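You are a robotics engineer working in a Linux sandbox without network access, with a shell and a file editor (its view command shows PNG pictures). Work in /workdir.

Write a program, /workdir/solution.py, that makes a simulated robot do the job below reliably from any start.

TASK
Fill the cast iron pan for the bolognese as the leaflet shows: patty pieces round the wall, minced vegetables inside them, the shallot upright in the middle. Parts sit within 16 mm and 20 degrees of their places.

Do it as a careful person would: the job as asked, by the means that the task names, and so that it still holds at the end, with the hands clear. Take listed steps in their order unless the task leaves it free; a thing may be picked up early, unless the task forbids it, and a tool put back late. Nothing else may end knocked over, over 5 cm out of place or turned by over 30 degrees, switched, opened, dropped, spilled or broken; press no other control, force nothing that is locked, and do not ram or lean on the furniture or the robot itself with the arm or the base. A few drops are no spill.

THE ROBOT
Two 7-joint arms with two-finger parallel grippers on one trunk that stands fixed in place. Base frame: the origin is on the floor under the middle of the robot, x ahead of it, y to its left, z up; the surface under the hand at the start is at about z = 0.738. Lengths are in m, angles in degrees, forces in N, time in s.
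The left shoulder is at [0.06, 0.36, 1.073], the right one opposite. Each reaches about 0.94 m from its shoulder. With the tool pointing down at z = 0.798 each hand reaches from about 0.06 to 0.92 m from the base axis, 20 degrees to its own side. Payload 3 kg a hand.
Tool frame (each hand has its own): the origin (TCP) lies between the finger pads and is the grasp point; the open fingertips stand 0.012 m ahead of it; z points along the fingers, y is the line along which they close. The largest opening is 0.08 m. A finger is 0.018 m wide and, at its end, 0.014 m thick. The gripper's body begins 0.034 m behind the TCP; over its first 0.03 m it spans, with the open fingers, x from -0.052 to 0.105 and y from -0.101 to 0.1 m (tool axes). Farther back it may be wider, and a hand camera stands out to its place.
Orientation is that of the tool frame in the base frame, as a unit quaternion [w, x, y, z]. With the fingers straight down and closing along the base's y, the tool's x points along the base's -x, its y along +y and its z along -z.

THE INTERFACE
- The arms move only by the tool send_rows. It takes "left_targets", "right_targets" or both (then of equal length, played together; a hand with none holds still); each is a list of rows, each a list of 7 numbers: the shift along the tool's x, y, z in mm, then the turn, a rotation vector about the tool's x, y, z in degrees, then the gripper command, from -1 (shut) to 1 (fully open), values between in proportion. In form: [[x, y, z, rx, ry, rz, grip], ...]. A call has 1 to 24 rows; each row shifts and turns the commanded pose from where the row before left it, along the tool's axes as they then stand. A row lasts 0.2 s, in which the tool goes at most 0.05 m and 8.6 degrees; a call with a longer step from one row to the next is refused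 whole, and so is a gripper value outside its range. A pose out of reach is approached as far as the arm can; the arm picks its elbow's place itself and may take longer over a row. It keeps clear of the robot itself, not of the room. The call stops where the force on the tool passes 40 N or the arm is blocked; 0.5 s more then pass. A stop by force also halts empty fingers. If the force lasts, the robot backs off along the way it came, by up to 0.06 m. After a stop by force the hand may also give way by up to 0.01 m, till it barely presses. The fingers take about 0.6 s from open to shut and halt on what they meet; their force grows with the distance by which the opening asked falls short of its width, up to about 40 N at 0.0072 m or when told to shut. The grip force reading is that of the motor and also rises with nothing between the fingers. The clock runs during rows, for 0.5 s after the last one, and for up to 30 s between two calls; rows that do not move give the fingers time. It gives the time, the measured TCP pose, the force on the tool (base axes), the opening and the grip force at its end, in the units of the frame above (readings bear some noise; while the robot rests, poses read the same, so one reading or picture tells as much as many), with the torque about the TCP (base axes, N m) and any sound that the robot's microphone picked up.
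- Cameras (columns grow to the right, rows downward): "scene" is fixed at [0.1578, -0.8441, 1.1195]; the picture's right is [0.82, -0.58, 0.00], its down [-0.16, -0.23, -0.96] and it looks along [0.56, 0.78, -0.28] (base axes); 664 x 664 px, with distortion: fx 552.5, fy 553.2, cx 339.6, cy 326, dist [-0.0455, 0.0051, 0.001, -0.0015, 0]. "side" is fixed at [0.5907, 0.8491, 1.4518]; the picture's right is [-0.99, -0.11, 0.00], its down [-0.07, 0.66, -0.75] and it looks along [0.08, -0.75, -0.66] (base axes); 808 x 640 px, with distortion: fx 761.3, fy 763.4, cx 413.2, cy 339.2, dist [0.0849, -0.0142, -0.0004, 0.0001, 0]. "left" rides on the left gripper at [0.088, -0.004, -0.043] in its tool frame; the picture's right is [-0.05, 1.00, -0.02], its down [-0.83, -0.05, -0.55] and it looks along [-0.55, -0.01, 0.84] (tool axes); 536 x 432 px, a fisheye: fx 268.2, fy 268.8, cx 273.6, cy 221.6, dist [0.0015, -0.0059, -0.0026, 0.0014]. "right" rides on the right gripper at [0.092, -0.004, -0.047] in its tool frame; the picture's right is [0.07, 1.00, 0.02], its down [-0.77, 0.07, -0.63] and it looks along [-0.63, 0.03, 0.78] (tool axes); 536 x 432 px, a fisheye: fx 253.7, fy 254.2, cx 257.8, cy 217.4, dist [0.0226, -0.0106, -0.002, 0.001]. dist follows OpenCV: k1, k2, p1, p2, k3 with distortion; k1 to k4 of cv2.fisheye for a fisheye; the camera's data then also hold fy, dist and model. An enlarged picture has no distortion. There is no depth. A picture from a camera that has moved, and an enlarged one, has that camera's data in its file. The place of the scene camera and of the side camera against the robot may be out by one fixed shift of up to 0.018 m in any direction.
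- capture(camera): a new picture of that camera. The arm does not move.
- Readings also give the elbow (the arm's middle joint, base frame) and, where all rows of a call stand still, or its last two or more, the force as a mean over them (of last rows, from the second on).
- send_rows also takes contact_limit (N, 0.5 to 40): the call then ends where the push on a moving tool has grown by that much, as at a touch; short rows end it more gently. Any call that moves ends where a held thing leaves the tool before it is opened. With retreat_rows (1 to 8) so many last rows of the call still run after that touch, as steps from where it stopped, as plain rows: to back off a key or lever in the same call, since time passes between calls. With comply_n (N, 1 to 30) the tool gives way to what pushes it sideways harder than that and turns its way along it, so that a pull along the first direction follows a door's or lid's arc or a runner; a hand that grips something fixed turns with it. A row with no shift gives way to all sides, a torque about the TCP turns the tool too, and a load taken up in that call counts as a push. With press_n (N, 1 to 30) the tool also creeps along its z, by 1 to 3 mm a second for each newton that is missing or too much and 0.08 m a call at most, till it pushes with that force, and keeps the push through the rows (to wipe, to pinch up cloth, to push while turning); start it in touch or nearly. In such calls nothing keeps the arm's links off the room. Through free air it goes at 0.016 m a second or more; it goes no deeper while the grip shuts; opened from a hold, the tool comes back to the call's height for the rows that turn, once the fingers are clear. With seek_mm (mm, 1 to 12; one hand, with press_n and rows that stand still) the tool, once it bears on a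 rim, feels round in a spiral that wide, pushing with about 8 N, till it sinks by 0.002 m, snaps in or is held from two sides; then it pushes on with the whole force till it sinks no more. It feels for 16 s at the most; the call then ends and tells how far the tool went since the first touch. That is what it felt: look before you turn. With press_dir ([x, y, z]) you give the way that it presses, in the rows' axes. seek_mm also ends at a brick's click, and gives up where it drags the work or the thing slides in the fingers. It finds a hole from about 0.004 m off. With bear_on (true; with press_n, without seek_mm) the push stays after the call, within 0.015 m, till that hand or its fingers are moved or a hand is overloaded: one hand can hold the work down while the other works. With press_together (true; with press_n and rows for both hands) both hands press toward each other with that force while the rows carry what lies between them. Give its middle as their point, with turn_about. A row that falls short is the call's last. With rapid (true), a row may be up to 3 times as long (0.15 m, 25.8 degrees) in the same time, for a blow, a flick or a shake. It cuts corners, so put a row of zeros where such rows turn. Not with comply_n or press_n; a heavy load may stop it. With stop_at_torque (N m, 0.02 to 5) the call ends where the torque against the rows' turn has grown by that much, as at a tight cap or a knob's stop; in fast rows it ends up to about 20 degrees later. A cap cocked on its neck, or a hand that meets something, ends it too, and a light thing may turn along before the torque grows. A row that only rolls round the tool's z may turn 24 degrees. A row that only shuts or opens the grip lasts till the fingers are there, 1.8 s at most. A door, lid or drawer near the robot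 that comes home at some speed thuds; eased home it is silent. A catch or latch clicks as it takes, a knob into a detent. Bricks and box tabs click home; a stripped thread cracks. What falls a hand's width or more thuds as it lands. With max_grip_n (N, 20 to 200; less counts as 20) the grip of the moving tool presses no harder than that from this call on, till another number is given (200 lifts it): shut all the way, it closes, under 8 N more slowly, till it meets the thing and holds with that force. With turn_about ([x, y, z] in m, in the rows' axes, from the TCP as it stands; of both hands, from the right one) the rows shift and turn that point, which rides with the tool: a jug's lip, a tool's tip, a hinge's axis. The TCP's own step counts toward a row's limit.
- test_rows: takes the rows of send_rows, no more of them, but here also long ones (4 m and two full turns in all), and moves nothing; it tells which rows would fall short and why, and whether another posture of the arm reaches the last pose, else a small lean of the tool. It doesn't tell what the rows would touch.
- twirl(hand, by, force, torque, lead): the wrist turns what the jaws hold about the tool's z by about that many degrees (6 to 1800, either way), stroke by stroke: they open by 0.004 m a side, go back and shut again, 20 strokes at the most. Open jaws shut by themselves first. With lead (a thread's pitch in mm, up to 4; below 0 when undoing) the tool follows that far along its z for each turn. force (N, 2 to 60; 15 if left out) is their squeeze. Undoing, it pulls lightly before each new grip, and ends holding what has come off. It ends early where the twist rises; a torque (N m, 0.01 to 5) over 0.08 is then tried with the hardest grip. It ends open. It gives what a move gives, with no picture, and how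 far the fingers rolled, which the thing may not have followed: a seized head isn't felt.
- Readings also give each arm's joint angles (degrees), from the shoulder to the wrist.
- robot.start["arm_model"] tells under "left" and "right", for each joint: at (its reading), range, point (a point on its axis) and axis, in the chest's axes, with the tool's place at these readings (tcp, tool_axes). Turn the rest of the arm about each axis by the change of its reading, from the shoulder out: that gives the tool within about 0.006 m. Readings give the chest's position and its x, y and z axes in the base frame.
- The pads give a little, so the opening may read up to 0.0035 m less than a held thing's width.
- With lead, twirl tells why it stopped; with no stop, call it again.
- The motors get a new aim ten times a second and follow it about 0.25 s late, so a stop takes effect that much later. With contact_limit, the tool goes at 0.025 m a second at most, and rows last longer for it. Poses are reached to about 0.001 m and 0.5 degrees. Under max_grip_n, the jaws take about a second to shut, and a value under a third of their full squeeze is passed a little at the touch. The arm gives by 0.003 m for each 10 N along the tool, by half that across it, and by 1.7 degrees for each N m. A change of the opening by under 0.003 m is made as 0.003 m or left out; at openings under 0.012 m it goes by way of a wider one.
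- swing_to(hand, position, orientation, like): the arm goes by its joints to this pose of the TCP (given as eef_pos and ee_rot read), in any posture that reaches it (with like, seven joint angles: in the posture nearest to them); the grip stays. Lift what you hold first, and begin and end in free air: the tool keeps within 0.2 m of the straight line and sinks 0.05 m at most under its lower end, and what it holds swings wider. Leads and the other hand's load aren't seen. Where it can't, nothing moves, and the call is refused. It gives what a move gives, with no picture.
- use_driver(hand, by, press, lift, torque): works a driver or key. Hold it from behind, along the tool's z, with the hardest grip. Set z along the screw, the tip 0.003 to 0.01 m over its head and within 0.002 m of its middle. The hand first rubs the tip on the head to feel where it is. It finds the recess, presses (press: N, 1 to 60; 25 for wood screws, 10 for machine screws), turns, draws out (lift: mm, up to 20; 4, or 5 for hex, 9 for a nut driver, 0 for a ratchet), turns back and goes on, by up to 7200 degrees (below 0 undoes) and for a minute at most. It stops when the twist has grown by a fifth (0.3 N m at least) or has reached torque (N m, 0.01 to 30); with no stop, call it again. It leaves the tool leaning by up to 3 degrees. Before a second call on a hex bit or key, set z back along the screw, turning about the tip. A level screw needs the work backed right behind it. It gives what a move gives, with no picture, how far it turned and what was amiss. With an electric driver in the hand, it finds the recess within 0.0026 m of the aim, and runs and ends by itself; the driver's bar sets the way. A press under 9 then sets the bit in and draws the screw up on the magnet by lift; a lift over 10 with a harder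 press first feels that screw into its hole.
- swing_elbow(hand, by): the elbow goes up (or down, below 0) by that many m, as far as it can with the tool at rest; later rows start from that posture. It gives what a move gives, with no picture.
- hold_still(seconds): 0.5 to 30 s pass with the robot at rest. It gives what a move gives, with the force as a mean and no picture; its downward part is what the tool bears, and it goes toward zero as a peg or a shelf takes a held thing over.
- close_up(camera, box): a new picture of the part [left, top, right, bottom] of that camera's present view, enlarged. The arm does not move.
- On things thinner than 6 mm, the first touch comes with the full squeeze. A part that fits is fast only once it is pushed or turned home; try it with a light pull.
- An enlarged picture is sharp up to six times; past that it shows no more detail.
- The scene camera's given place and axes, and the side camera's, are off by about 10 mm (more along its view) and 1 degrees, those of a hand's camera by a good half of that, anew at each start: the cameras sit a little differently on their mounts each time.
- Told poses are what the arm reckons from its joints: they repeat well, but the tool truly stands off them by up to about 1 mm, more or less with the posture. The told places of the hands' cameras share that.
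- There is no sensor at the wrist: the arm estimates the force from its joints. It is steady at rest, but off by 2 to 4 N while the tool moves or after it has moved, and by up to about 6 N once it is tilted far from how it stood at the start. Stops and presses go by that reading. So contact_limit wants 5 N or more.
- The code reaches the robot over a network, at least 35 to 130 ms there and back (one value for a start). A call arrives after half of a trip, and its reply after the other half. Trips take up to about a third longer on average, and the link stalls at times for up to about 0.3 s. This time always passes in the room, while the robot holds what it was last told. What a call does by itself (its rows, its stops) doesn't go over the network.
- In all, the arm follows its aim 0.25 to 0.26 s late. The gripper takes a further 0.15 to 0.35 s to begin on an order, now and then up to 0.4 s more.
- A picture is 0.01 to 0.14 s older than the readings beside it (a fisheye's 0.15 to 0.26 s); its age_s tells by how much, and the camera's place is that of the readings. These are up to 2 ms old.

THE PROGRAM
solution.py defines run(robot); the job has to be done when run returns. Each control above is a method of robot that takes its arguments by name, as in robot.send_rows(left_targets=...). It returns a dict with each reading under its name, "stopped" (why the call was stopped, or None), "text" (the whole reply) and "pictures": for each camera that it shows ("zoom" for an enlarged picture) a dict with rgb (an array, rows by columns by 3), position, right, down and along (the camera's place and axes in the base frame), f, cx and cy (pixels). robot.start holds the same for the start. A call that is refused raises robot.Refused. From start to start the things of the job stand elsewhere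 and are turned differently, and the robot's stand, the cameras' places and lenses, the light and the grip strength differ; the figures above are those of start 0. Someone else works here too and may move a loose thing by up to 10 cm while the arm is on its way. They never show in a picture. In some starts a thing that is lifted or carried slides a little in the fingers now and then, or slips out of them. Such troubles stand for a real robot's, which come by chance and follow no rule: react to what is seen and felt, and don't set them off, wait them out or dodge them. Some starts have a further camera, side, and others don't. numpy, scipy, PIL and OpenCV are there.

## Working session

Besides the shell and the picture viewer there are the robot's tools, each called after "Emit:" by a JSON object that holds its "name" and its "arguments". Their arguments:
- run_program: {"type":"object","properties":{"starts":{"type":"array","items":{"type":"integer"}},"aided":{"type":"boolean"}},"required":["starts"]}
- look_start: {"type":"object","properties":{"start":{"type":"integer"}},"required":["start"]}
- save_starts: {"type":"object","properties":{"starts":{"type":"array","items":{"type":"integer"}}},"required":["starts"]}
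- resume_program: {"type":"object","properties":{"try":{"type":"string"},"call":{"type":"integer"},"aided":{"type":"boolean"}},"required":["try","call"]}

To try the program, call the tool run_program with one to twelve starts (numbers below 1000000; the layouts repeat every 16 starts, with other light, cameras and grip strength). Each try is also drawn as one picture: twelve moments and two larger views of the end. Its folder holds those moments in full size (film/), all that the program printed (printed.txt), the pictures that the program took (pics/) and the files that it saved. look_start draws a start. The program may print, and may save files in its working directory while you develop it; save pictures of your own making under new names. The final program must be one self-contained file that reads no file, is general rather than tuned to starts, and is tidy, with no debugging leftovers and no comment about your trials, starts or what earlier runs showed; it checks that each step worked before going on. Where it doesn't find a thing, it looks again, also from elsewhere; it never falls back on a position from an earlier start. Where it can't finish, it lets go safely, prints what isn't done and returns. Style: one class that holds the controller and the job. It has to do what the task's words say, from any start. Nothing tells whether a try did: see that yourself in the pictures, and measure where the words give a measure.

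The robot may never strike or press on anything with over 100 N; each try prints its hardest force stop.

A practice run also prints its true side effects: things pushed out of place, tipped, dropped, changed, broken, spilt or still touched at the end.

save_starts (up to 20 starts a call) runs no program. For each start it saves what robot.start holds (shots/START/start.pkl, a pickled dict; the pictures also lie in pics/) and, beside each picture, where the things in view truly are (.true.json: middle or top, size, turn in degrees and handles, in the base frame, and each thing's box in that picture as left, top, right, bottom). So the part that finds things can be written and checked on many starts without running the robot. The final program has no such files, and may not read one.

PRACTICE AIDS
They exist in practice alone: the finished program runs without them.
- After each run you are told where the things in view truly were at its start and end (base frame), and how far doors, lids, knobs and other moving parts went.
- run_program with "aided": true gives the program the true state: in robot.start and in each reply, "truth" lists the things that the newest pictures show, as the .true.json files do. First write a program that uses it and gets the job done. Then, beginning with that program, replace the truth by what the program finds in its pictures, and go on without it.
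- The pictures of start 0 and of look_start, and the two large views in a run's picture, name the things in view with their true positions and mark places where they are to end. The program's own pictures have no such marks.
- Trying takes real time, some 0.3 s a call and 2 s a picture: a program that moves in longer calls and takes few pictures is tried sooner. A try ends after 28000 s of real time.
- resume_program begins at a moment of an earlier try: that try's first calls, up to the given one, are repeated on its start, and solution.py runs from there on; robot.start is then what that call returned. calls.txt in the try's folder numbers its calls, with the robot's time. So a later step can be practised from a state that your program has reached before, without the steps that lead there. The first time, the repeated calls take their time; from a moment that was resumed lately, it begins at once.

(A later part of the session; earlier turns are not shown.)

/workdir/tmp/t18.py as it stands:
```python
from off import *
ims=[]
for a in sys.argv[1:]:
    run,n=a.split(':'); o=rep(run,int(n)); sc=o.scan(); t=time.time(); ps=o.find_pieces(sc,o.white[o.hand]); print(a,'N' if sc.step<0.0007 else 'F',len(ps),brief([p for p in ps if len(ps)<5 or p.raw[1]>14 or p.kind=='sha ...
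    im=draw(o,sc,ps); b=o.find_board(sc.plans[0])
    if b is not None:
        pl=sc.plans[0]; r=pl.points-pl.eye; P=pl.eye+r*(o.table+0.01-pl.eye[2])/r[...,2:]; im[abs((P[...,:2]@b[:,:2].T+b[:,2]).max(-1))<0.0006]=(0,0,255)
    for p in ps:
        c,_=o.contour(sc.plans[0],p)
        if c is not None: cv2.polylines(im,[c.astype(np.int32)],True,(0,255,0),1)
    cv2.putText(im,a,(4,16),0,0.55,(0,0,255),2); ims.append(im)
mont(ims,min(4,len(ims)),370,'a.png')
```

Emit:
{"name": "run_program", "arguments": {"starts": [8001,8002,8003,8005,8007,8008,8010,8011,8012,8013,8014,8019]}}

```text
start 8001: the program ran to its end; ended at 1177 s after 717 calls; force stops 0; side effects: none; picture: runs/042_start8001/film.png
truly, at the start (base frame, m): cast iron pan middle [0.658, -0.194, 0.777], turned -94.0 degrees; patty piece middle [0.525, -0.611, 0.768], turned 64.0 degrees; patty piece middle [0.565, 0.025, 0.768], turned -136.0 degrees; patty piece middle [0.64, -0.555, 0.768], turned 100.0 degrees; patty piece middle [0.527, 0.109, 0.768], turned -143.0 degrees; patty piece middle [0.672, -0.646, 0.768], turned 25.0 degrees; patty piece middle [0.648, 0.088, 0.768], turned -171.0 degrees; patty piece middle [0.777, -0.621, 0.768], turned 51.0 degrees; patty piece middle [0.642, 0.161, 0.768], turned -108.0 degrees; patty piece middle [0.639, -0.444, 0.768], turned -126.0 degrees; patty piece middle [0.628, 0.239, 0.768], turned 72.0 degrees; minced carrot portion middle [0.821, -0.487, 0.767], turned -32.0 degrees; minced celery portion middle [0.727, 0.067, 0.767], turned 15.0 degrees; minced onion portion middle [0.808, -0.546, 0.767], turned -22.0 degrees; minced carrot portion middle [0.746, -0.542, 0.767], turned 46.0 degrees; minced celery portion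 middle [0.861, 0.128, 0.757], turned -175.0 degrees
truly, at the end (base frame, m): cast iron pan middle [0.658, -0.194, 0.777], turned -94.0 degrees; patty piece middle [0.712, -0.283, 0.763], turned 158.0 degrees; patty piece middle [0.664, -0.09, 0.763], turned -136.0 degrees; patty piece middle [0.761, -0.168, 0.763], turned 131.0 degrees; patty piece middle [0.558, -0.152, 0.763], turned -164.0 degrees; patty piece middle [0.726, -0.112, 0.763], turned 55.0 degrees; patty piece middle [0.59, -0.275, 0.763], turned 129.0 degrees; patty piece middle [0.65, -0.299, 0.763], turned 61.0 degrees; patty piece middle [0.556, -0.217, 0.763], turned -137.0 degrees; patty piece middle [0.759, -0.237, 0.763], turned -25.0 degrees; patty piece middle [0.599, -0.1, 0.763], turned 52.0 degrees; minced carrot portion middle [0.66, -0.147, 0.762], turned 37.0 degrees; minced celery portion middle [0.697, -0.221, 0.762], turned -35.0 degrees; minced onion portion middle [0.7, -0.172, 0.762], turned 7.0 degrees; minced carrot portion middle [0.656, -0.242, 0.762], turned 66.0 degrees; minced celery portion middle [0.618, -0.168, 0.762], turned -177.0 degrees
The pan is filled.

start 8002: the program ran to its end; ended at 1179 s after 744 calls; force stops 0; side effects: none; picture: runs/042_start8002/film.png
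truly, at the start (base frame, m): cast iron pan middle [0.642, -0.071, 0.762], turned -97.0 degrees; patty piece middle [0.563, -0.398, 0.753], turned 102.0 degrees; patty piece middle [0.555, 0.332, 0.753], turned 130.0 degrees; patty piece middle [0.657, -0.368, 0.753], turned -13.0 degrees; patty piece middle [0.495, 0.253, 0.753], turned -152.0 degrees; patty piece middle [0.495, -0.397, 0.753], turned 127.0 degrees; patty piece middle [0.49, 0.305, 0.753], turned 52.0 degrees; patty piece middle [0.712, -0.516, 0.753], turned 31.0 degrees; patty piece middle [0.629, 0.147, 0.753], turned -44.0 degrees; patty piece middle [0.715, -0.471, 0.753], turned 92.0 degrees; patty piece middle [0.544, 0.231, 0.753], turned 117.0 degrees; minced carrot portion middle [0.719, -0.405, 0.752], turned -18.0 degrees; minced celery portion middle [0.565, -0.492, 0.752], turned 58.0 degrees; minced onion portion middle [0.761, 0.342, 0.752], turned 65.0 degrees; minced carrot portion middle [0.612, -0.431, 0.752], turned -17.0 degrees; minced celery portion middle [0.699, 0.352, 0.752], turned -9.0 degrees
truly, at the end (base frame, m): cast iron pan middle [0.642, -0.071, 0.762], turned -97.0 degrees; patty piece middle [0.571, -0.145, 0.749], turned 132.0 degrees; patty piece middle [0.591, 0.019, 0.749], turned 100.0 degrees; patty piece middle [0.629, -0.175, 0.749], turned 5.0 degrees; patty piece middle [0.539, -0.09, 0.749], turned -152.0 degrees; patty piece middle [0.69, -0.162, 0.749], turned -162.0 degrees; patty piece middle [0.713, 0.005, 0.749], turned 41.0 degrees; patty piece middle [0.744, -0.054, 0.749], turned 61.0 degrees; patty piece middle [0.548, -0.028, 0.749], turned -124.0 degrees; patty piece middle [0.733, -0.111, 0.749], turned 125.0 degrees; patty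 piece middle [0.654, 0.034, 0.749], turned 78.0 degrees; minced carrot portion middle [0.646, -0.026, 0.748], turned 12.0 degrees; minced celery portion middle [0.679, -0.1, 0.748], turned 88.0 degrees; minced onion portion middle [0.684, -0.053, 0.748], turned 35.0 degrees; minced carrot portion middle [0.637, -0.119, 0.748], turned 33.0 degrees; minced celery portion middle [0.604, -0.043, 0.748], turned -38.0 degrees
The pan is filled.

start 8003: the program ran to its end; ended at 1215 s after 755 calls; force stops 0; side effects: none; picture: runs/042_start8003/film.png
truly, at the start (base frame, m): cast iron pan middle [0.739, -0.146, 0.761], turned -72.0 degrees; patty piece middle [0.632, -0.492, 0.754], turned 66.0 degrees; patty piece middle [0.524, 0.265, 0.754], turned 94.0 degrees; patty piece middle [0.711, -0.587, 0.754], turned -117.0 degrees; patty piece middle [0.556, 0.127, 0.754], turned 108.0 degrees; patty piece middle [0.905, -0.491, 0.754], turned 128.0 degrees; patty piece middle [0.55, 0.022, 0.749], turned -157.0 degrees; patty piece middle [0.718, -0.501, 0.754], turned -160.0 degrees; patty piece middle [0.668, 0.27, 0.754], turned -86.0 degrees; patty piece middle [0.637, -0.446, 0.754], turned -113.0 degrees; patty piece middle [0.664, 0.089, 0.754], turned -55.0 degrees; minced carrot portion middle [0.786, 0.214, 0.753], turned 33.0 degrees; minced celery portion middle [0.844, -0.461, 0.753], turned 28.0 degrees; minced onion portion middle [0.738, -0.35, 0.748], turned -93.0 degrees; minced carrot portion middle [0.718, 0.271, 0.753], turned -180.0 degrees; minced celery portion middle [0.793, -0.539, 0.753], turned 21.0 degrees
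truly, at the end (base frame, m): cast iron pan middle [0.739, -0.146, 0.761], turned -72.0 degrees; patty piece middle [0.836, -0.145, 0.749], turned 165.0 degrees; patty piece middle [0.822, -0.205, 0.749], turned 55.0 degrees; patty piece middle [0.66, -0.207, 0.749], turned -68.0 degrees; patty piece middle [0.707, -0.051, 0.749], turned -161.0 degrees; patty piece middle [0.817, -0.089, 0.749], turned 154.0 degrees; patty piece middle [0.709, -0.241, 0.749], turned -179.0 degrees; patty piece middle [0.768, -0.054, 0.749], turned -130.0 degrees; patty piece middle [0.657, -0.09, 0.749], turned -116.0 degrees; patty piece middle [0.772, -0.242, 0.749], turned -83.0 degrees; patty piece middle [0.64, -0.148, 0.749], turned -75.0 degrees; minced carrot portion middle [0.753, -0.189, 0.748], turned -7.0 degrees; minced celery portion middle [0.783, -0.156, 0.748], turned 48.0 degrees; minced onion portion middle [0.71, -0.181, 0.748], turned 17.0 degrees; minced carrot portion middle [0.725, -0.105, 0.748], turned 119.0 degrees; minced celery portion middle [0.695, -0.139, 0.748], turned 60.0 degrees
Trying again: the patty is no longer where it was seen
The pan is filled.

start 8005: the program ran to its end; ended at 1225 s after 809 calls; force stops 0; side effects: none; picture: runs/042_start8005/film.png
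truly, at the start (base frame, m): cast iron pan middle [0.669, -0.013, 0.766], turned -83.0 degrees; patty piece middle [0.847, -0.302, 0.759], turned -84.0 degrees; patty piece middle [0.535, 0.372, 0.759], turned -62.0 degrees; patty piece middle [0.704, -0.409, 0.759], turned 122.0 degrees; patty piece middle [0.514, 0.278, 0.759], turned -54.0 degrees; patty piece middle [0.656, -0.374, 0.759], turned 44.0 degrees; patty piece middle [0.554, 0.208, 0.759], turned -61.0 degrees; patty piece middle [0.615, -0.41, 0.759], turned -37.0 degrees; patty piece middle [0.647, 0.386, 0.759], turned 20.0 degrees; patty piece middle [0.891, -0.368, 0.759], turned 172.0 degrees; patty piece middle [0.639, 0.204, 0.759], turned -118.0 degrees; minced carrot portion middle [0.743, 0.427, 0.758], turned 3.0 degrees; minced celery portion middle [0.703, -0.332, 0.758], turned 83.0 degrees; minced onion portion middle [0.727, -0.225, 0.758], turned -59.0 degrees; minced carrot portion middle [0.8, 0.415, 0.758], turned 105.0 degrees; minced celery portion middle [0.789, 0.235, 0.758], turned 174.0 degrees
truly, at the end (base frame, m): cast iron pan middle [0.669, -0.013, 0.766], turned -83.0 degrees; patty piece middle [0.767, -0.029, 0.754], turned -63.0 degrees; patty piece middle [0.656, 0.085, 0.754], turned -102.0 degrees; patty piece middle [0.734, -0.081, 0.754], turned 154.0 degrees; patty piece middle [0.574, 0.005, 0.754], turned -76.0 degrees; patty piece middle [0.624, -0.099, 0.754], turned 74.0 degrees; patty piece middle [0.603, 0.059, 0.754], turned -82.0 degrees; patty piece middle [0.582, -0.054, 0.754], turned 2.0 degrees; patty piece middle [0.716, 0.073, 0.754], turned -41.0 degrees; patty piece middle [0.683, -0.106, 0.754], turned 132.0 degrees; patty piece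 middle [0.758, 0.032, 0.754], turned -167.0 degrees; minced carrot portion middle [0.676, -0.054, 0.753], turned -37.0 degrees; minced celery portion middle [0.711, -0.027, 0.753], turned 113.0 degrees; minced onion portion middle [0.705, 0.015, 0.753], turned -88.0 degrees; minced carrot portion middle [0.662, 0.033, 0.753], turned 74.0 degrees; minced celery portion middle [0.629, 0.004, 0.753], turned 154.0 degrees
The pan is filled.

start 8007: the program ran to its end; ended at 1162 s after 726 calls; force stops 0; side effects: none; picture: runs/042_start8007/film.png
truly, at the start (base frame, m): cast iron pan middle [0.632, -0.037, 0.772], turned -92.0 degrees; patty piece middle [0.442, -0.429, 0.765], turned 124.0 degrees; patty piece middle [0.547, 0.417, 0.765], turned -58.0 degrees; patty piece middle [0.701, -0.404, 0.765], turned -176.0 degrees; patty piece middle [0.636, 0.398, 0.765], turned -89.0 degrees; patty piece middle [0.552, -0.289, 0.765], turned 161.0 degrees; patty piece middle [0.625, 0.355, 0.765], turned 6.0 degrees; patty piece middle [0.666, -0.326, 0.765], turned 76.0 degrees; patty piece middle [0.605, 0.206, 0.765], turned -134.0 degrees; patty piece middle [0.539, -0.227, 0.765], turned -17.0 degrees; patty piece middle [0.523, 0.306, 0.765], turned -65.0 degrees; minced carrot portion middle [0.789, -0.328, 0.764], turned 99.0 degrees; minced celery portion middle [0.577, -0.363, 0.764], turned 177.0 degrees; minced onion portion middle [0.569, -0.448, 0.764], turned 5.0 degrees; minced carrot portion middle [0.735, 0.436, 0.755], turned -17.0 degrees; minced celery portion middle [0.826, 0.363, 0.764], turned -141.0 degrees
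truly, at the end (base frame, m): cast iron pan middle [0.632, -0.037, 0.772], turned -92.0 degrees; patty piece middle [0.572, -0.109, 0.761], turned -175.0 degrees; patty piece middle [0.72, -0.012, 0.761], turned -165.0 degrees; patty piece middle [0.683, -0.114, 0.761], turned -146.0 degrees; patty piece middle [0.579, 0.041, 0.761], turned -119.0 degrees; patty piece middle [0.717, -0.069, 0.761], turned -99.0 degrees; patty piece middle [0.689, 0.036, 0.761], turned -4.0 degrees; patty piece middle [0.542, -0.061, 0.761], turned 107.0 degrees; patty piece middle [0.635, 0.056, 0.761], turned -145.0 degrees; patty piece middle [0.627, -0.131, 0.761], turned 3.0 degrees; patty piece middle [0.542, -0.005, 0.761], turned -95.0 degrees; minced carrot portion middle [0.629, -0.079, 0.76], turned 169.0 degrees; minced celery portion middle [0.667, -0.059, 0.76], turned -123.0 degrees; minced onion portion middle [0.594, -0.055, 0.76], turned 45.0 degrees; minced carrot portion middle [0.631, 0.005, 0.76], turned -117.0 degrees; minced celery portion middle [0.594, -0.016, 0.76], turned -180.0 degrees
The pan is filled.

start 8008: the program ran to its end; ended at 1163 s after 789 calls; force stops 0; side effects: none; picture: runs/042_start8008/film.png
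truly, at the start (base frame, m): cast iron pan middle [0.683, -0.066, 0.769], turned -84.0 degrees; patty piece middle [0.543, -0.299, 0.761], turned 41.0 degrees; patty piece middle [0.655, 0.384, 0.761], turned -82.0 degrees; patty piece middle [0.504, -0.483, 0.761], turned -59.0 degrees; patty piece middle [0.679, 0.254, 0.761], turned -69.0 degrees; patty piece middle [0.6, -0.442, 0.761], turned -104.0 degrees; patty piece middle [0.616, 0.182, 0.761], turned -139.0 degrees; patty piece middle [0.589, -0.495, 0.761], turned -90.0 degrees; patty piece middle [0.752, 0.282, 0.761], turned 67.0 degrees; patty piece middle [0.733, -0.525, 0.761], turned 87.0 degrees; patty piece middle [0.707, 0.194, 0.761], turned 61.0 degrees; minced carrot portion middle [0.515, -0.332, 0.76], turned -32.0 degrees; minced celery portion middle [0.614, -0.362, 0.76], turned -178.0 degrees; minced onion portion middle [0.826, -0.397, 0.75], turned 14.0 degrees; minced carrot portion middle [0.862, 0.162, 0.76], turned -157.0 degrees; minced celery portion middle [0.848, 0.314, 0.76], turned 22.0 degrees
truly, at the end (base frame, m): cast iron pan middle [0.683, -0.066, 0.769], turned -84.0 degrees; patty piece middle [0.631, -0.155, 0.756], turned 50.0 degrees; patty piece middle [0.776, -0.028, 0.756], turned -143.0 degrees; patty piece middle [0.587, -0.107, 0.756], turned -23.0 degrees; patty piece middle [0.733, 0.02, 0.756], turned -89.0 degrees; patty piece middle [0.691, -0.167, 0.756], turned -50.0 degrees; patty piece middle [0.584, -0.045, 0.756], turned -148.0 degrees; patty piece middle [0.785, -0.089, 0.756], turned 9.0 degrees; patty piece middle [0.672, 0.037, 0.756], turned 61.0 degrees; patty piece middle [0.749, -0.143, 0.756], turned 116.0 degrees; patty piece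 middle [0.616, 0.01, 0.756], turned 100.0 degrees; minced carrot portion middle [0.687, -0.113, 0.755], turned 19.0 degrees; minced celery portion middle [0.722, -0.087, 0.755], turned -158.0 degrees; minced onion portion middle [0.646, -0.096, 0.755], turned -25.0 degrees; minced carrot portion middle [0.679, -0.022, 0.755], turned -117.0 degrees; minced celery portion middle [0.639, -0.049, 0.755], turned -7.0 degrees
Trying again: the patty is no longer where it was seen
The pan is filled.

start 8010: the program ran to its end; ended at 1145 s after 722 calls; force stops 0; side effects: none; picture: runs/042_start8010/film.png
truly, at the start (base frame, m): cast iron pan middle [0.684, -0.076, 0.772], turned -89.0 degrees; patty piece middle [0.685, -0.378, 0.764], turned 12.0 degrees; patty piece middle [0.62, 0.344, 0.764], turned 147.0 degrees; patty piece middle [0.469, -0.41, 0.764], turned -129.0 degrees; patty piece middle [0.713, 0.144, 0.764], turned -58.0 degrees; patty piece middle [0.623, -0.3, 0.764], turned -48.0 degrees; patty piece middle [0.616, 0.134, 0.764], turned 122.0 degrees; patty piece middle [0.553, -0.492, 0.764], turned -107.0 degrees; patty piece middle [0.588, 0.165, 0.764], turned 117.0 degrees; patty piece middle [0.529, -0.311, 0.764], turned 56.0 degrees; patty piece middle [0.687, 0.357, 0.764], turned -94.0 degrees; minced carrot portion middle [0.854, 0.145, 0.763], turned -35.0 degrees; minced celery portion middle [0.737, -0.455, 0.763], turned -61.0 degrees; minced onion portion middle [0.756, 0.246, 0.763], turned -10.0 degrees; minced carrot portion middle [0.687, -0.467, 0.763], turned -34.0 degrees; minced celery portion middle [0.864, 0.318, 0.763], turned 1.0 degrees
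truly, at the end (base frame, m): cast iron pan middle [0.684, -0.076, 0.772], turned -89.0 degrees; patty piece middle [0.777, -0.107, 0.76], turned 32.0 degrees; patty piece middle [0.775, -0.045, 0.76], turned 87.0 degrees; patty piece middle [0.627, -0.157, 0.76], turned -98.0 degrees; patty piece middle [0.622, 0.0, 0.76], turned -58.0 degrees; patty piece middle [0.684, -0.177, 0.76], turned -16.0 degrees; patty piece middle [0.588, -0.049, 0.76], turned 104.0 degrees; patty piece middle [0.589, -0.11, 0.76], turned -67.0 degrees; patty piece middle [0.679, 0.023, 0.76], turned 97.0 degrees; patty piece middle [0.741, -0.154, 0.76], turned 87.0 degrees; patty piece middle [0.736, 0.004, 0.76], turned -114.0 degrees; minced carrot portion middle [0.68, -0.033, 0.759], turned 45.0 degrees; minced celery portion middle [0.718, -0.098, 0.759], turned -22.0 degrees; minced onion portion middle [0.719, -0.054, 0.759], turned -30.0 degrees; minced carrot portion middle [0.683, -0.121, 0.759], turned -3.0 degrees; minced celery portion middle [0.643, -0.056, 0.759], turned 101.0 degrees
The pan is filled.

start 8011: the program ran to its end; ended at 1151 s after 727 calls; force stops 0; side effects: none; picture: runs/042_start8011/film.png
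truly, at the start (base frame, m): cast iron pan middle [0.704, -0.046, 0.763], turned -71.0 degrees; patty piece middle [0.766, -0.484, 0.755], turned 138.0 degrees; patty piece middle [0.561, 0.408, 0.755], turned 169.0 degrees; patty piece middle [0.613, -0.373, 0.755], turned 142.0 degrees; patty piece middle [0.56, 0.296, 0.755], turned 169.0 degrees; patty piece middle [0.655, -0.447, 0.755], turned 144.0 degrees; patty piece middle [0.6, 0.174, 0.755], turned 6.0 degrees; patty piece middle [0.838, -0.46, 0.755], turned 154.0 degrees; patty piece middle [0.529, 0.178, 0.755], turned -136.0 degrees; patty piece middle [0.708, -0.301, 0.755], turned -164.0 degrees; patty piece middle [0.68, 0.394, 0.755], turned -14.0 degrees; minced carrot portion middle [0.871, -0.349, 0.754], turned -58.0 degrees; minced celery portion middle [0.854, -0.277, 0.754], turned 164.0 degrees; minced onion portion middle [0.758, 0.385, 0.754], turned -108.0 degrees; minced carrot portion middle [0.711, 0.163, 0.754], turned 179.0 degrees; minced celery portion middle [0.889, -0.436, 0.754], turned -117.0 degrees
truly, at the end (base frame, m): cast iron pan middle [0.704, -0.046, 0.763], turned -71.0 degrees; patty piece middle [0.739, -0.141, 0.751], turned 169.0 degrees; patty piece middle [0.785, 0.016, 0.751], turned 99.0 degrees; patty piece middle [0.786, -0.106, 0.751], turned -91.0 degrees; patty piece middle [0.62, 0.011, 0.751], turned 137.0 degrees; patty piece middle [0.623, -0.109, 0.751], turned 175.0 degrees; patty piece middle [0.603, -0.049, 0.751], turned -54.0 degrees; patty piece middle [0.806, -0.044, 0.751], turned 173.0 degrees; patty piece middle [0.669, 0.05, 0.751], turned -146.0 degrees; patty piece middle [0.675, -0.144, 0.751], turned -154.0 degrees; patty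 piece middle [0.734, 0.05, 0.751], turned -33.0 degrees; minced carrot portion middle [0.718, -0.089, 0.75], turned -86.0 degrees; minced celery portion middle [0.659, -0.036, 0.75], turned -136.0 degrees; minced onion portion middle [0.734, -0.013, 0.75], turned -139.0 degrees; minced carrot portion middle [0.688, -0.003, 0.75], turned 179.0 degrees; minced celery portion middle [0.749, -0.055, 0.75], turned -117.0 degrees
The pan is filled.

start 8012: the program ran to its end; ended at 1158 s after 726 calls; force stops 0; side effects: none; picture: runs/042_start8012/film.png
truly, at the start (base frame, m): cast iron pan middle [0.691, -0.165, 0.777], turned -86.0 degrees; patty piece middle [0.553, -0.395, 0.763], turned 98.0 degrees; patty piece middle [0.615, 0.248, 0.768], turned 82.0 degrees; patty piece middle [0.577, -0.517, 0.768], turned -65.0 degrees; patty piece middle [0.636, 0.056, 0.768], turned -42.0 degrees; patty piece middle [0.713, -0.544, 0.768], turned 122.0 degrees; patty piece middle [0.553, 0.08, 0.768], turned -108.0 degrees; patty piece middle [0.733, -0.381, 0.768], turned 83.0 degrees; patty piece middle [0.677, 0.208, 0.768], turned -29.0 degrees; patty piece middle [0.864, -0.452, 0.768], turned -165.0 degrees; patty piece middle [0.571, 0.156, 0.768], turned 40.0 degrees; minced carrot portion middle [0.843, 0.172, 0.766], turned 178.0 degrees; minced celery portion middle [0.782, 0.064, 0.766], turned 167.0 degrees; minced onion portion middle [0.768, -0.539, 0.766], turned 0.0 degrees; minced carrot portion middle [0.818, -0.474, 0.766], turned 17.0 degrees; minced celery portion middle [0.761, -0.605, 0.766], turned 176.0 degrees
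truly, at the end (base frame, m): cast iron pan middle [0.691, -0.165, 0.777], turned -86.0 degrees; patty piece middle [0.64, -0.251, 0.764], turned 49.0 degrees; patty piece middle [0.684, -0.06, 0.764], turned 62.0 degrees; patty piece middle [0.742, -0.08, 0.764], turned -105.0 degrees; patty piece middle [0.783, -0.128, 0.764], turned -94.0 degrees; patty piece middle [0.754, -0.242, 0.764], turned -177.0 degrees; patty piece middle [0.587, -0.14, 0.764], turned -128.0 degrees; patty piece middle [0.694, -0.268, 0.764], turned 93.0 degrees; patty piece middle [0.625, -0.088, 0.764], turned -58.0 degrees; patty piece middle [0.788, -0.188, 0.764], turned -155.0 degrees; patty piece middle [0.595, -0.203, 0.764], turned 59.0 degrees; minced carrot portion middle [0.685, -0.12, 0.763], turned -113.0 degrees; minced celery portion middle [0.648, -0.146, 0.763], turned 107.0 degrees; minced onion portion middle [0.653, -0.19, 0.763], turned 30.0 degrees; minced carrot portion middle [0.693, -0.209, 0.763], turned 36.0 degrees; minced celery portion middle [0.732, -0.185, 0.763], turned -144.0 degrees
The pan is filled.

start 8013: the program ran to its end; ended at 1147 s after 732 calls; force stops 0; side effects: none; picture: runs/042_start8013/film.png
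truly, at the start (base frame, m): cast iron pan middle [0.662, -0.061, 0.76], turned -85.0 degrees; patty piece middle [0.652, -0.302, 0.753], turned -151.0 degrees; patty piece middle [0.621, 0.336, 0.753], turned 163.0 degrees; patty piece middle [0.62, -0.431, 0.753], turned 54.0 degrees; patty piece middle [0.553, 0.188, 0.753], turned -27.0 degrees; patty piece middle [0.577, -0.496, 0.753], turned 106.0 degrees; patty piece middle [0.676, 0.177, 0.753], turned 113.0 degrees; patty piece middle [0.793, -0.314, 0.753], turned 53.0 degrees; patty piece middle [0.65, 0.225, 0.753], turned -68.0 degrees; patty piece middle [0.652, -0.481, 0.753], turned 18.0 degrees; patty piece middle [0.479, 0.224, 0.743], turned 12.0 degrees; minced carrot portion middle [0.576, -0.339, 0.752], turned 100.0 degrees; minced celery portion middle [0.78, -0.427, 0.752], turned -153.0 degrees; minced onion portion middle [0.842, -0.402, 0.752], turned 93.0 degrees; minced carrot portion middle [0.762, 0.17, 0.752], turned 112.0 degrees; minced celery portion middle [0.816, 0.262, 0.742], turned -154.0 degrees
truly, at the end (base frame, m): cast iron pan middle [0.662, -0.061, 0.76], turned -85.0 degrees; patty piece middle [0.67, -0.157, 0.748], turned -141.0 degrees; patty piece middle [0.75, -0.024, 0.748], turned 44.0 degrees; patty piece middle [0.724, -0.133, 0.748], turned -175.0 degrees; patty piece middle [0.569, -0.042, 0.748], turned -27.0 degrees; patty piece middle [0.574, -0.099, 0.748], turned 137.0 degrees; patty piece middle [0.596, 0.009, 0.748], turned 103.0 degrees; patty piece middle [0.755, -0.084, 0.748], turned 74.0 degrees; patty piece middle [0.709, 0.018, 0.748], turned -99.0 degrees; patty piece middle [0.614, -0.143, 0.748], turned 48.0 degrees; patty piece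 middle [0.651, 0.03, 0.748], turned -48.0 degrees; minced carrot portion middle [0.665, -0.105, 0.747], turned 119.0 degrees; minced celery portion middle [0.7, -0.081, 0.747], turned -122.0 degrees; minced onion portion middle [0.627, -0.087, 0.747], turned -7.0 degrees; minced carrot portion middle [0.657, -0.018, 0.747], turned 103.0 degrees; minced celery portion middle [0.621, -0.047, 0.747], turned -115.0 degrees
The pan is filled.

start 8014: the program ran to its end; ended at 1092 s after 711 calls; force stops 0; side effects: none; picture: runs/042_start8014/film.png
truly, at the start (base frame, m): cast iron pan middle [0.723, -0.09, 0.776], turned -96.0 degrees; patty piece middle [0.906, -0.355, 0.768], turned -31.0 degrees; patty piece middle [0.642, 0.338, 0.768], turned 68.0 degrees; patty piece middle [0.674, -0.418, 0.768], turned 109.0 degrees; patty piece middle [0.591, 0.25, 0.768], turned 108.0 degrees; patty piece middle [0.749, -0.517, 0.768], turned -14.0 degrees; patty piece middle [0.588, 0.161, 0.768], turned -139.0 degrees; patty piece middle [0.634, -0.373, 0.768], turned -67.0 degrees; patty piece middle [0.682, 0.129, 0.768], turned 165.0 degrees; patty piece middle [0.718, -0.317, 0.768], turned 22.0 degrees; patty piece middle [0.651, 0.198, 0.768], turned -112.0 degrees; minced carrot portion middle [0.745, 0.259, 0.767], turned -51.0 degrees; minced celery portion middle [0.816, 0.286, 0.767], turned -45.0 degrees; minced onion portion middle [0.663, -0.542, 0.767], turned 24.0 degrees; minced carrot portion middle [0.692, -0.502, 0.767], turned 12.0 degrees; minced celery portion middle [0.759, 0.394, 0.758], turned -72.0 degrees
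truly, at the end (base frame, m): cast iron pan middle [0.723, -0.09, 0.776], turned -96.0 degrees; patty piece middle [0.656, -0.164, 0.763], turned -151.0 degrees; patty piece middle [0.638, -0.052, 0.763], turned 29.0 degrees; patty piece middle [0.811, -0.129, 0.763], turned -171.0 degrees; patty piece middle [0.674, -0.005, 0.763], turned 88.0 degrees; patty piece middle [0.713, -0.19, 0.763], turned -34.0 degrees; patty piece middle [0.818, -0.067, 0.763], turned -140.0 degrees; patty piece middle [0.787, -0.02, 0.763], turned -117.0 degrees; patty piece middle [0.631, -0.109, 0.763], turned 115.0 degrees; patty piece middle [0.772, -0.175, 0.763], turned 32.0 degrees; patty piece middle [0.735, 0.007, 0.763], turned -122.0 degrees; minced carrot portion middle [0.726, -0.045, 0.763], turned -82.0 degrees; minced celery portion middle [0.687, -0.063, 0.763], turned -25.0 degrees; minced onion portion middle [0.685, -0.108, 0.763], turned 63.0 degrees; minced carrot portion middle [0.717, -0.134, 0.763], turned 41.0 degrees; minced celery portion middle [0.757, -0.115, 0.763], turned -52.0 degrees
The pan is filled.

start 8019: the program ran to its end; ended at 1197 s after 753 calls; force stops 0; side effects: none; picture: runs/042_start8019/film.png
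truly, at the start (base frame, m): cast iron pan middle [0.739, -0.146, 0.761], turned -72.0 degrees; patty piece middle [0.632, -0.492, 0.754], turned 66.0 degrees; patty piece middle [0.524, 0.265, 0.754], turned 94.0 degrees; patty piece middle [0.711, -0.587, 0.754], turned -117.0 degrees; patty piece middle [0.556, 0.127, 0.754], turned 108.0 degrees; patty piece middle [0.905, -0.491, 0.754], turned 128.0 degrees; patty piece middle [0.55, 0.022, 0.749], turned -157.0 degrees; patty piece middle [0.718, -0.501, 0.754], turned -160.0 degrees; patty piece middle [0.668, 0.27, 0.754], turned -86.0 degrees; patty piece middle [0.637, -0.446, 0.754], turned -113.0 degrees; patty piece middle [0.664, 0.089, 0.754], turned -55.0 degrees; minced carrot portion middle [0.786, 0.214, 0.753], turned 33.0 degrees; minced celery portion middle [0.844, -0.461, 0.753], turned 28.0 degrees; minced onion portion middle [0.738, -0.35, 0.748], turned -93.0 degrees; minced carrot portion middle [0.718, 0.271, 0.753], turned -180.0 degrees; minced celery portion middle [0.793, -0.539, 0.753], turned 21.0 degrees
truly, at the end (base frame, m): cast iron pan middle [0.739, -0.146, 0.761], turned -72.0 degrees; patty piece middle [0.771, -0.24, 0.749], turned 95.0 degrees; patty piece middle [0.821, -0.204, 0.749], turned 55.0 degrees; patty piece middle [0.768, -0.054, 0.749], turned -77.0 degrees; patty piece middle [0.643, -0.15, 0.749], turned -24.0 degrees; patty piece middle [0.818, -0.086, 0.749], turned 176.0 degrees; patty piece middle [0.707, -0.241, 0.749], turned 179.0 degrees; patty piece middle [0.661, -0.206, 0.749], turned -142.0 degrees; patty piece middle [0.657, -0.088, 0.749], turned -116.0 degrees; patty piece middle [0.839, -0.145, 0.749], turned -14.0 degrees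; patty piece middle [0.707, -0.054, 0.749], turned -55.0 degrees; minced carrot portion middle [0.754, -0.187, 0.748], turned 4.0 degrees; minced celery portion middle [0.782, -0.155, 0.748], turned 48.0 degrees; minced onion portion middle [0.71, -0.18, 0.748], turned 18.0 degrees; minced carrot portion middle [0.726, -0.104, 0.748], turned 121.0 degrees; minced celery portion middle [0.696, -0.139, 0.748], turned 61.0 degrees
The pan is filled.
```

```bash
cd /workdir; cat tmp/build.sh; sh tmp/build.sh; wc -l solution.py; tail -20 solution.py; python3 -c "import ast;ast.parse(open('/workdir/solution.py').read())"; grep -n "open(\|pickle\|truth\|debug" solution.py
```

```text
cd /workdir; cat parts/*.py > solution.py; [ "$1" = d ] && cat tmp/debug_tail.py $2 >> solution.py; python3 -c "import ast;ast.parse(open('solution.py').read())"; wc -l solution.py
1451 solution.py
1451 solution.py
                if isinstance(setback, PanMoved):
                    self.pieces = [piece for piece in self.pieces if not self.in_pan(piece)]
                    self.pan, self.last_spot = None, self.pan.middle
            idle += 1
            if len(self.open_places()) < fewest:
                fewest, idle, self.setbacks = len(self.open_places()), 0, 0

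    def run(self):
        self.fill()
        for hand in SIDE:
            try:
                self.park(hand)
            except Setback as setback:
                print(f"Not done: {setback}")
        left = ", ".join(f"{count} {kind}" for kind, count in Counter(self.open_places()).items())
        print(f"Not done: the pan still lacks {left}" if left else "The pan is filled.")


def run(robot):
    PanFiller(robot).run()
```

```bash
cd /workdir/tmp; A=""; for d in ../runs/042_start*; do n=$(ls $d/d*_scan.pkl|tail -1|sed 's/.*\/d0*\([0-9]*\)_scan.pkl/\1/'); A="$A $(basename $d):$n"; done; echo $A; python3 t18.py $A | tail -30
```

```text
042_start8001:77 042_start8002:78 042_start8003:83 042_start8005:79 042_start8007:78 042_start8008:82 042_start8010:77 042_start8011:77 042_start8012:78 042_start8013:78 042_start8014:77 042_start8019:81
042_start8001:77 F 17 sh(0.657,-0.195 z5.1 t0 D1.4)
042_start8002:78 F 17 sh(0.641,-0.070 z5.0 t0 D1.3)
042_start8003:83 F 17 sh(0.740,-0.146 z5.1 t0 D1.6)
042_start8005:79 F 17 sh(0.669,-0.012 z5.1 t0 D1.4)
042_start8007:78 F 17 sh(0.629,-0.037 z5.2 t0 D1.5)
042_start8008:82 F 17 sh(0.684,-0.068 z5.1 t0 D1.4)
042_start8010:77 F 17 sh(0.682,-0.078 z4.9 t0 D1.4)
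042_start8011:77 F 17 sh(0.704,-0.047 z5.0 t0 D1.2)
042_start8012:78 F 17 sh(0.688,-0.167 z5.2 t0 D1.7)
042_start8013:78 F 17 ce(0.699,-0.083 z5.2 t20 D1.2) on(0.627,-0.089 z4.8 t24 D1.5) sh(0.660,-0.065 z5.2 t0 D1.4)
042_start8014:77 F 17 ce(0.686,-0.063 z4.2 t16 D0.9) on(0.763,-0.071 z3.2 t20 D1.6) sh(0.724,-0.090 z5.1 t0 D1.3)
042_start8019:81 F 17 sh(0.739,-0.146 z5.3 t0 D1.3)
```

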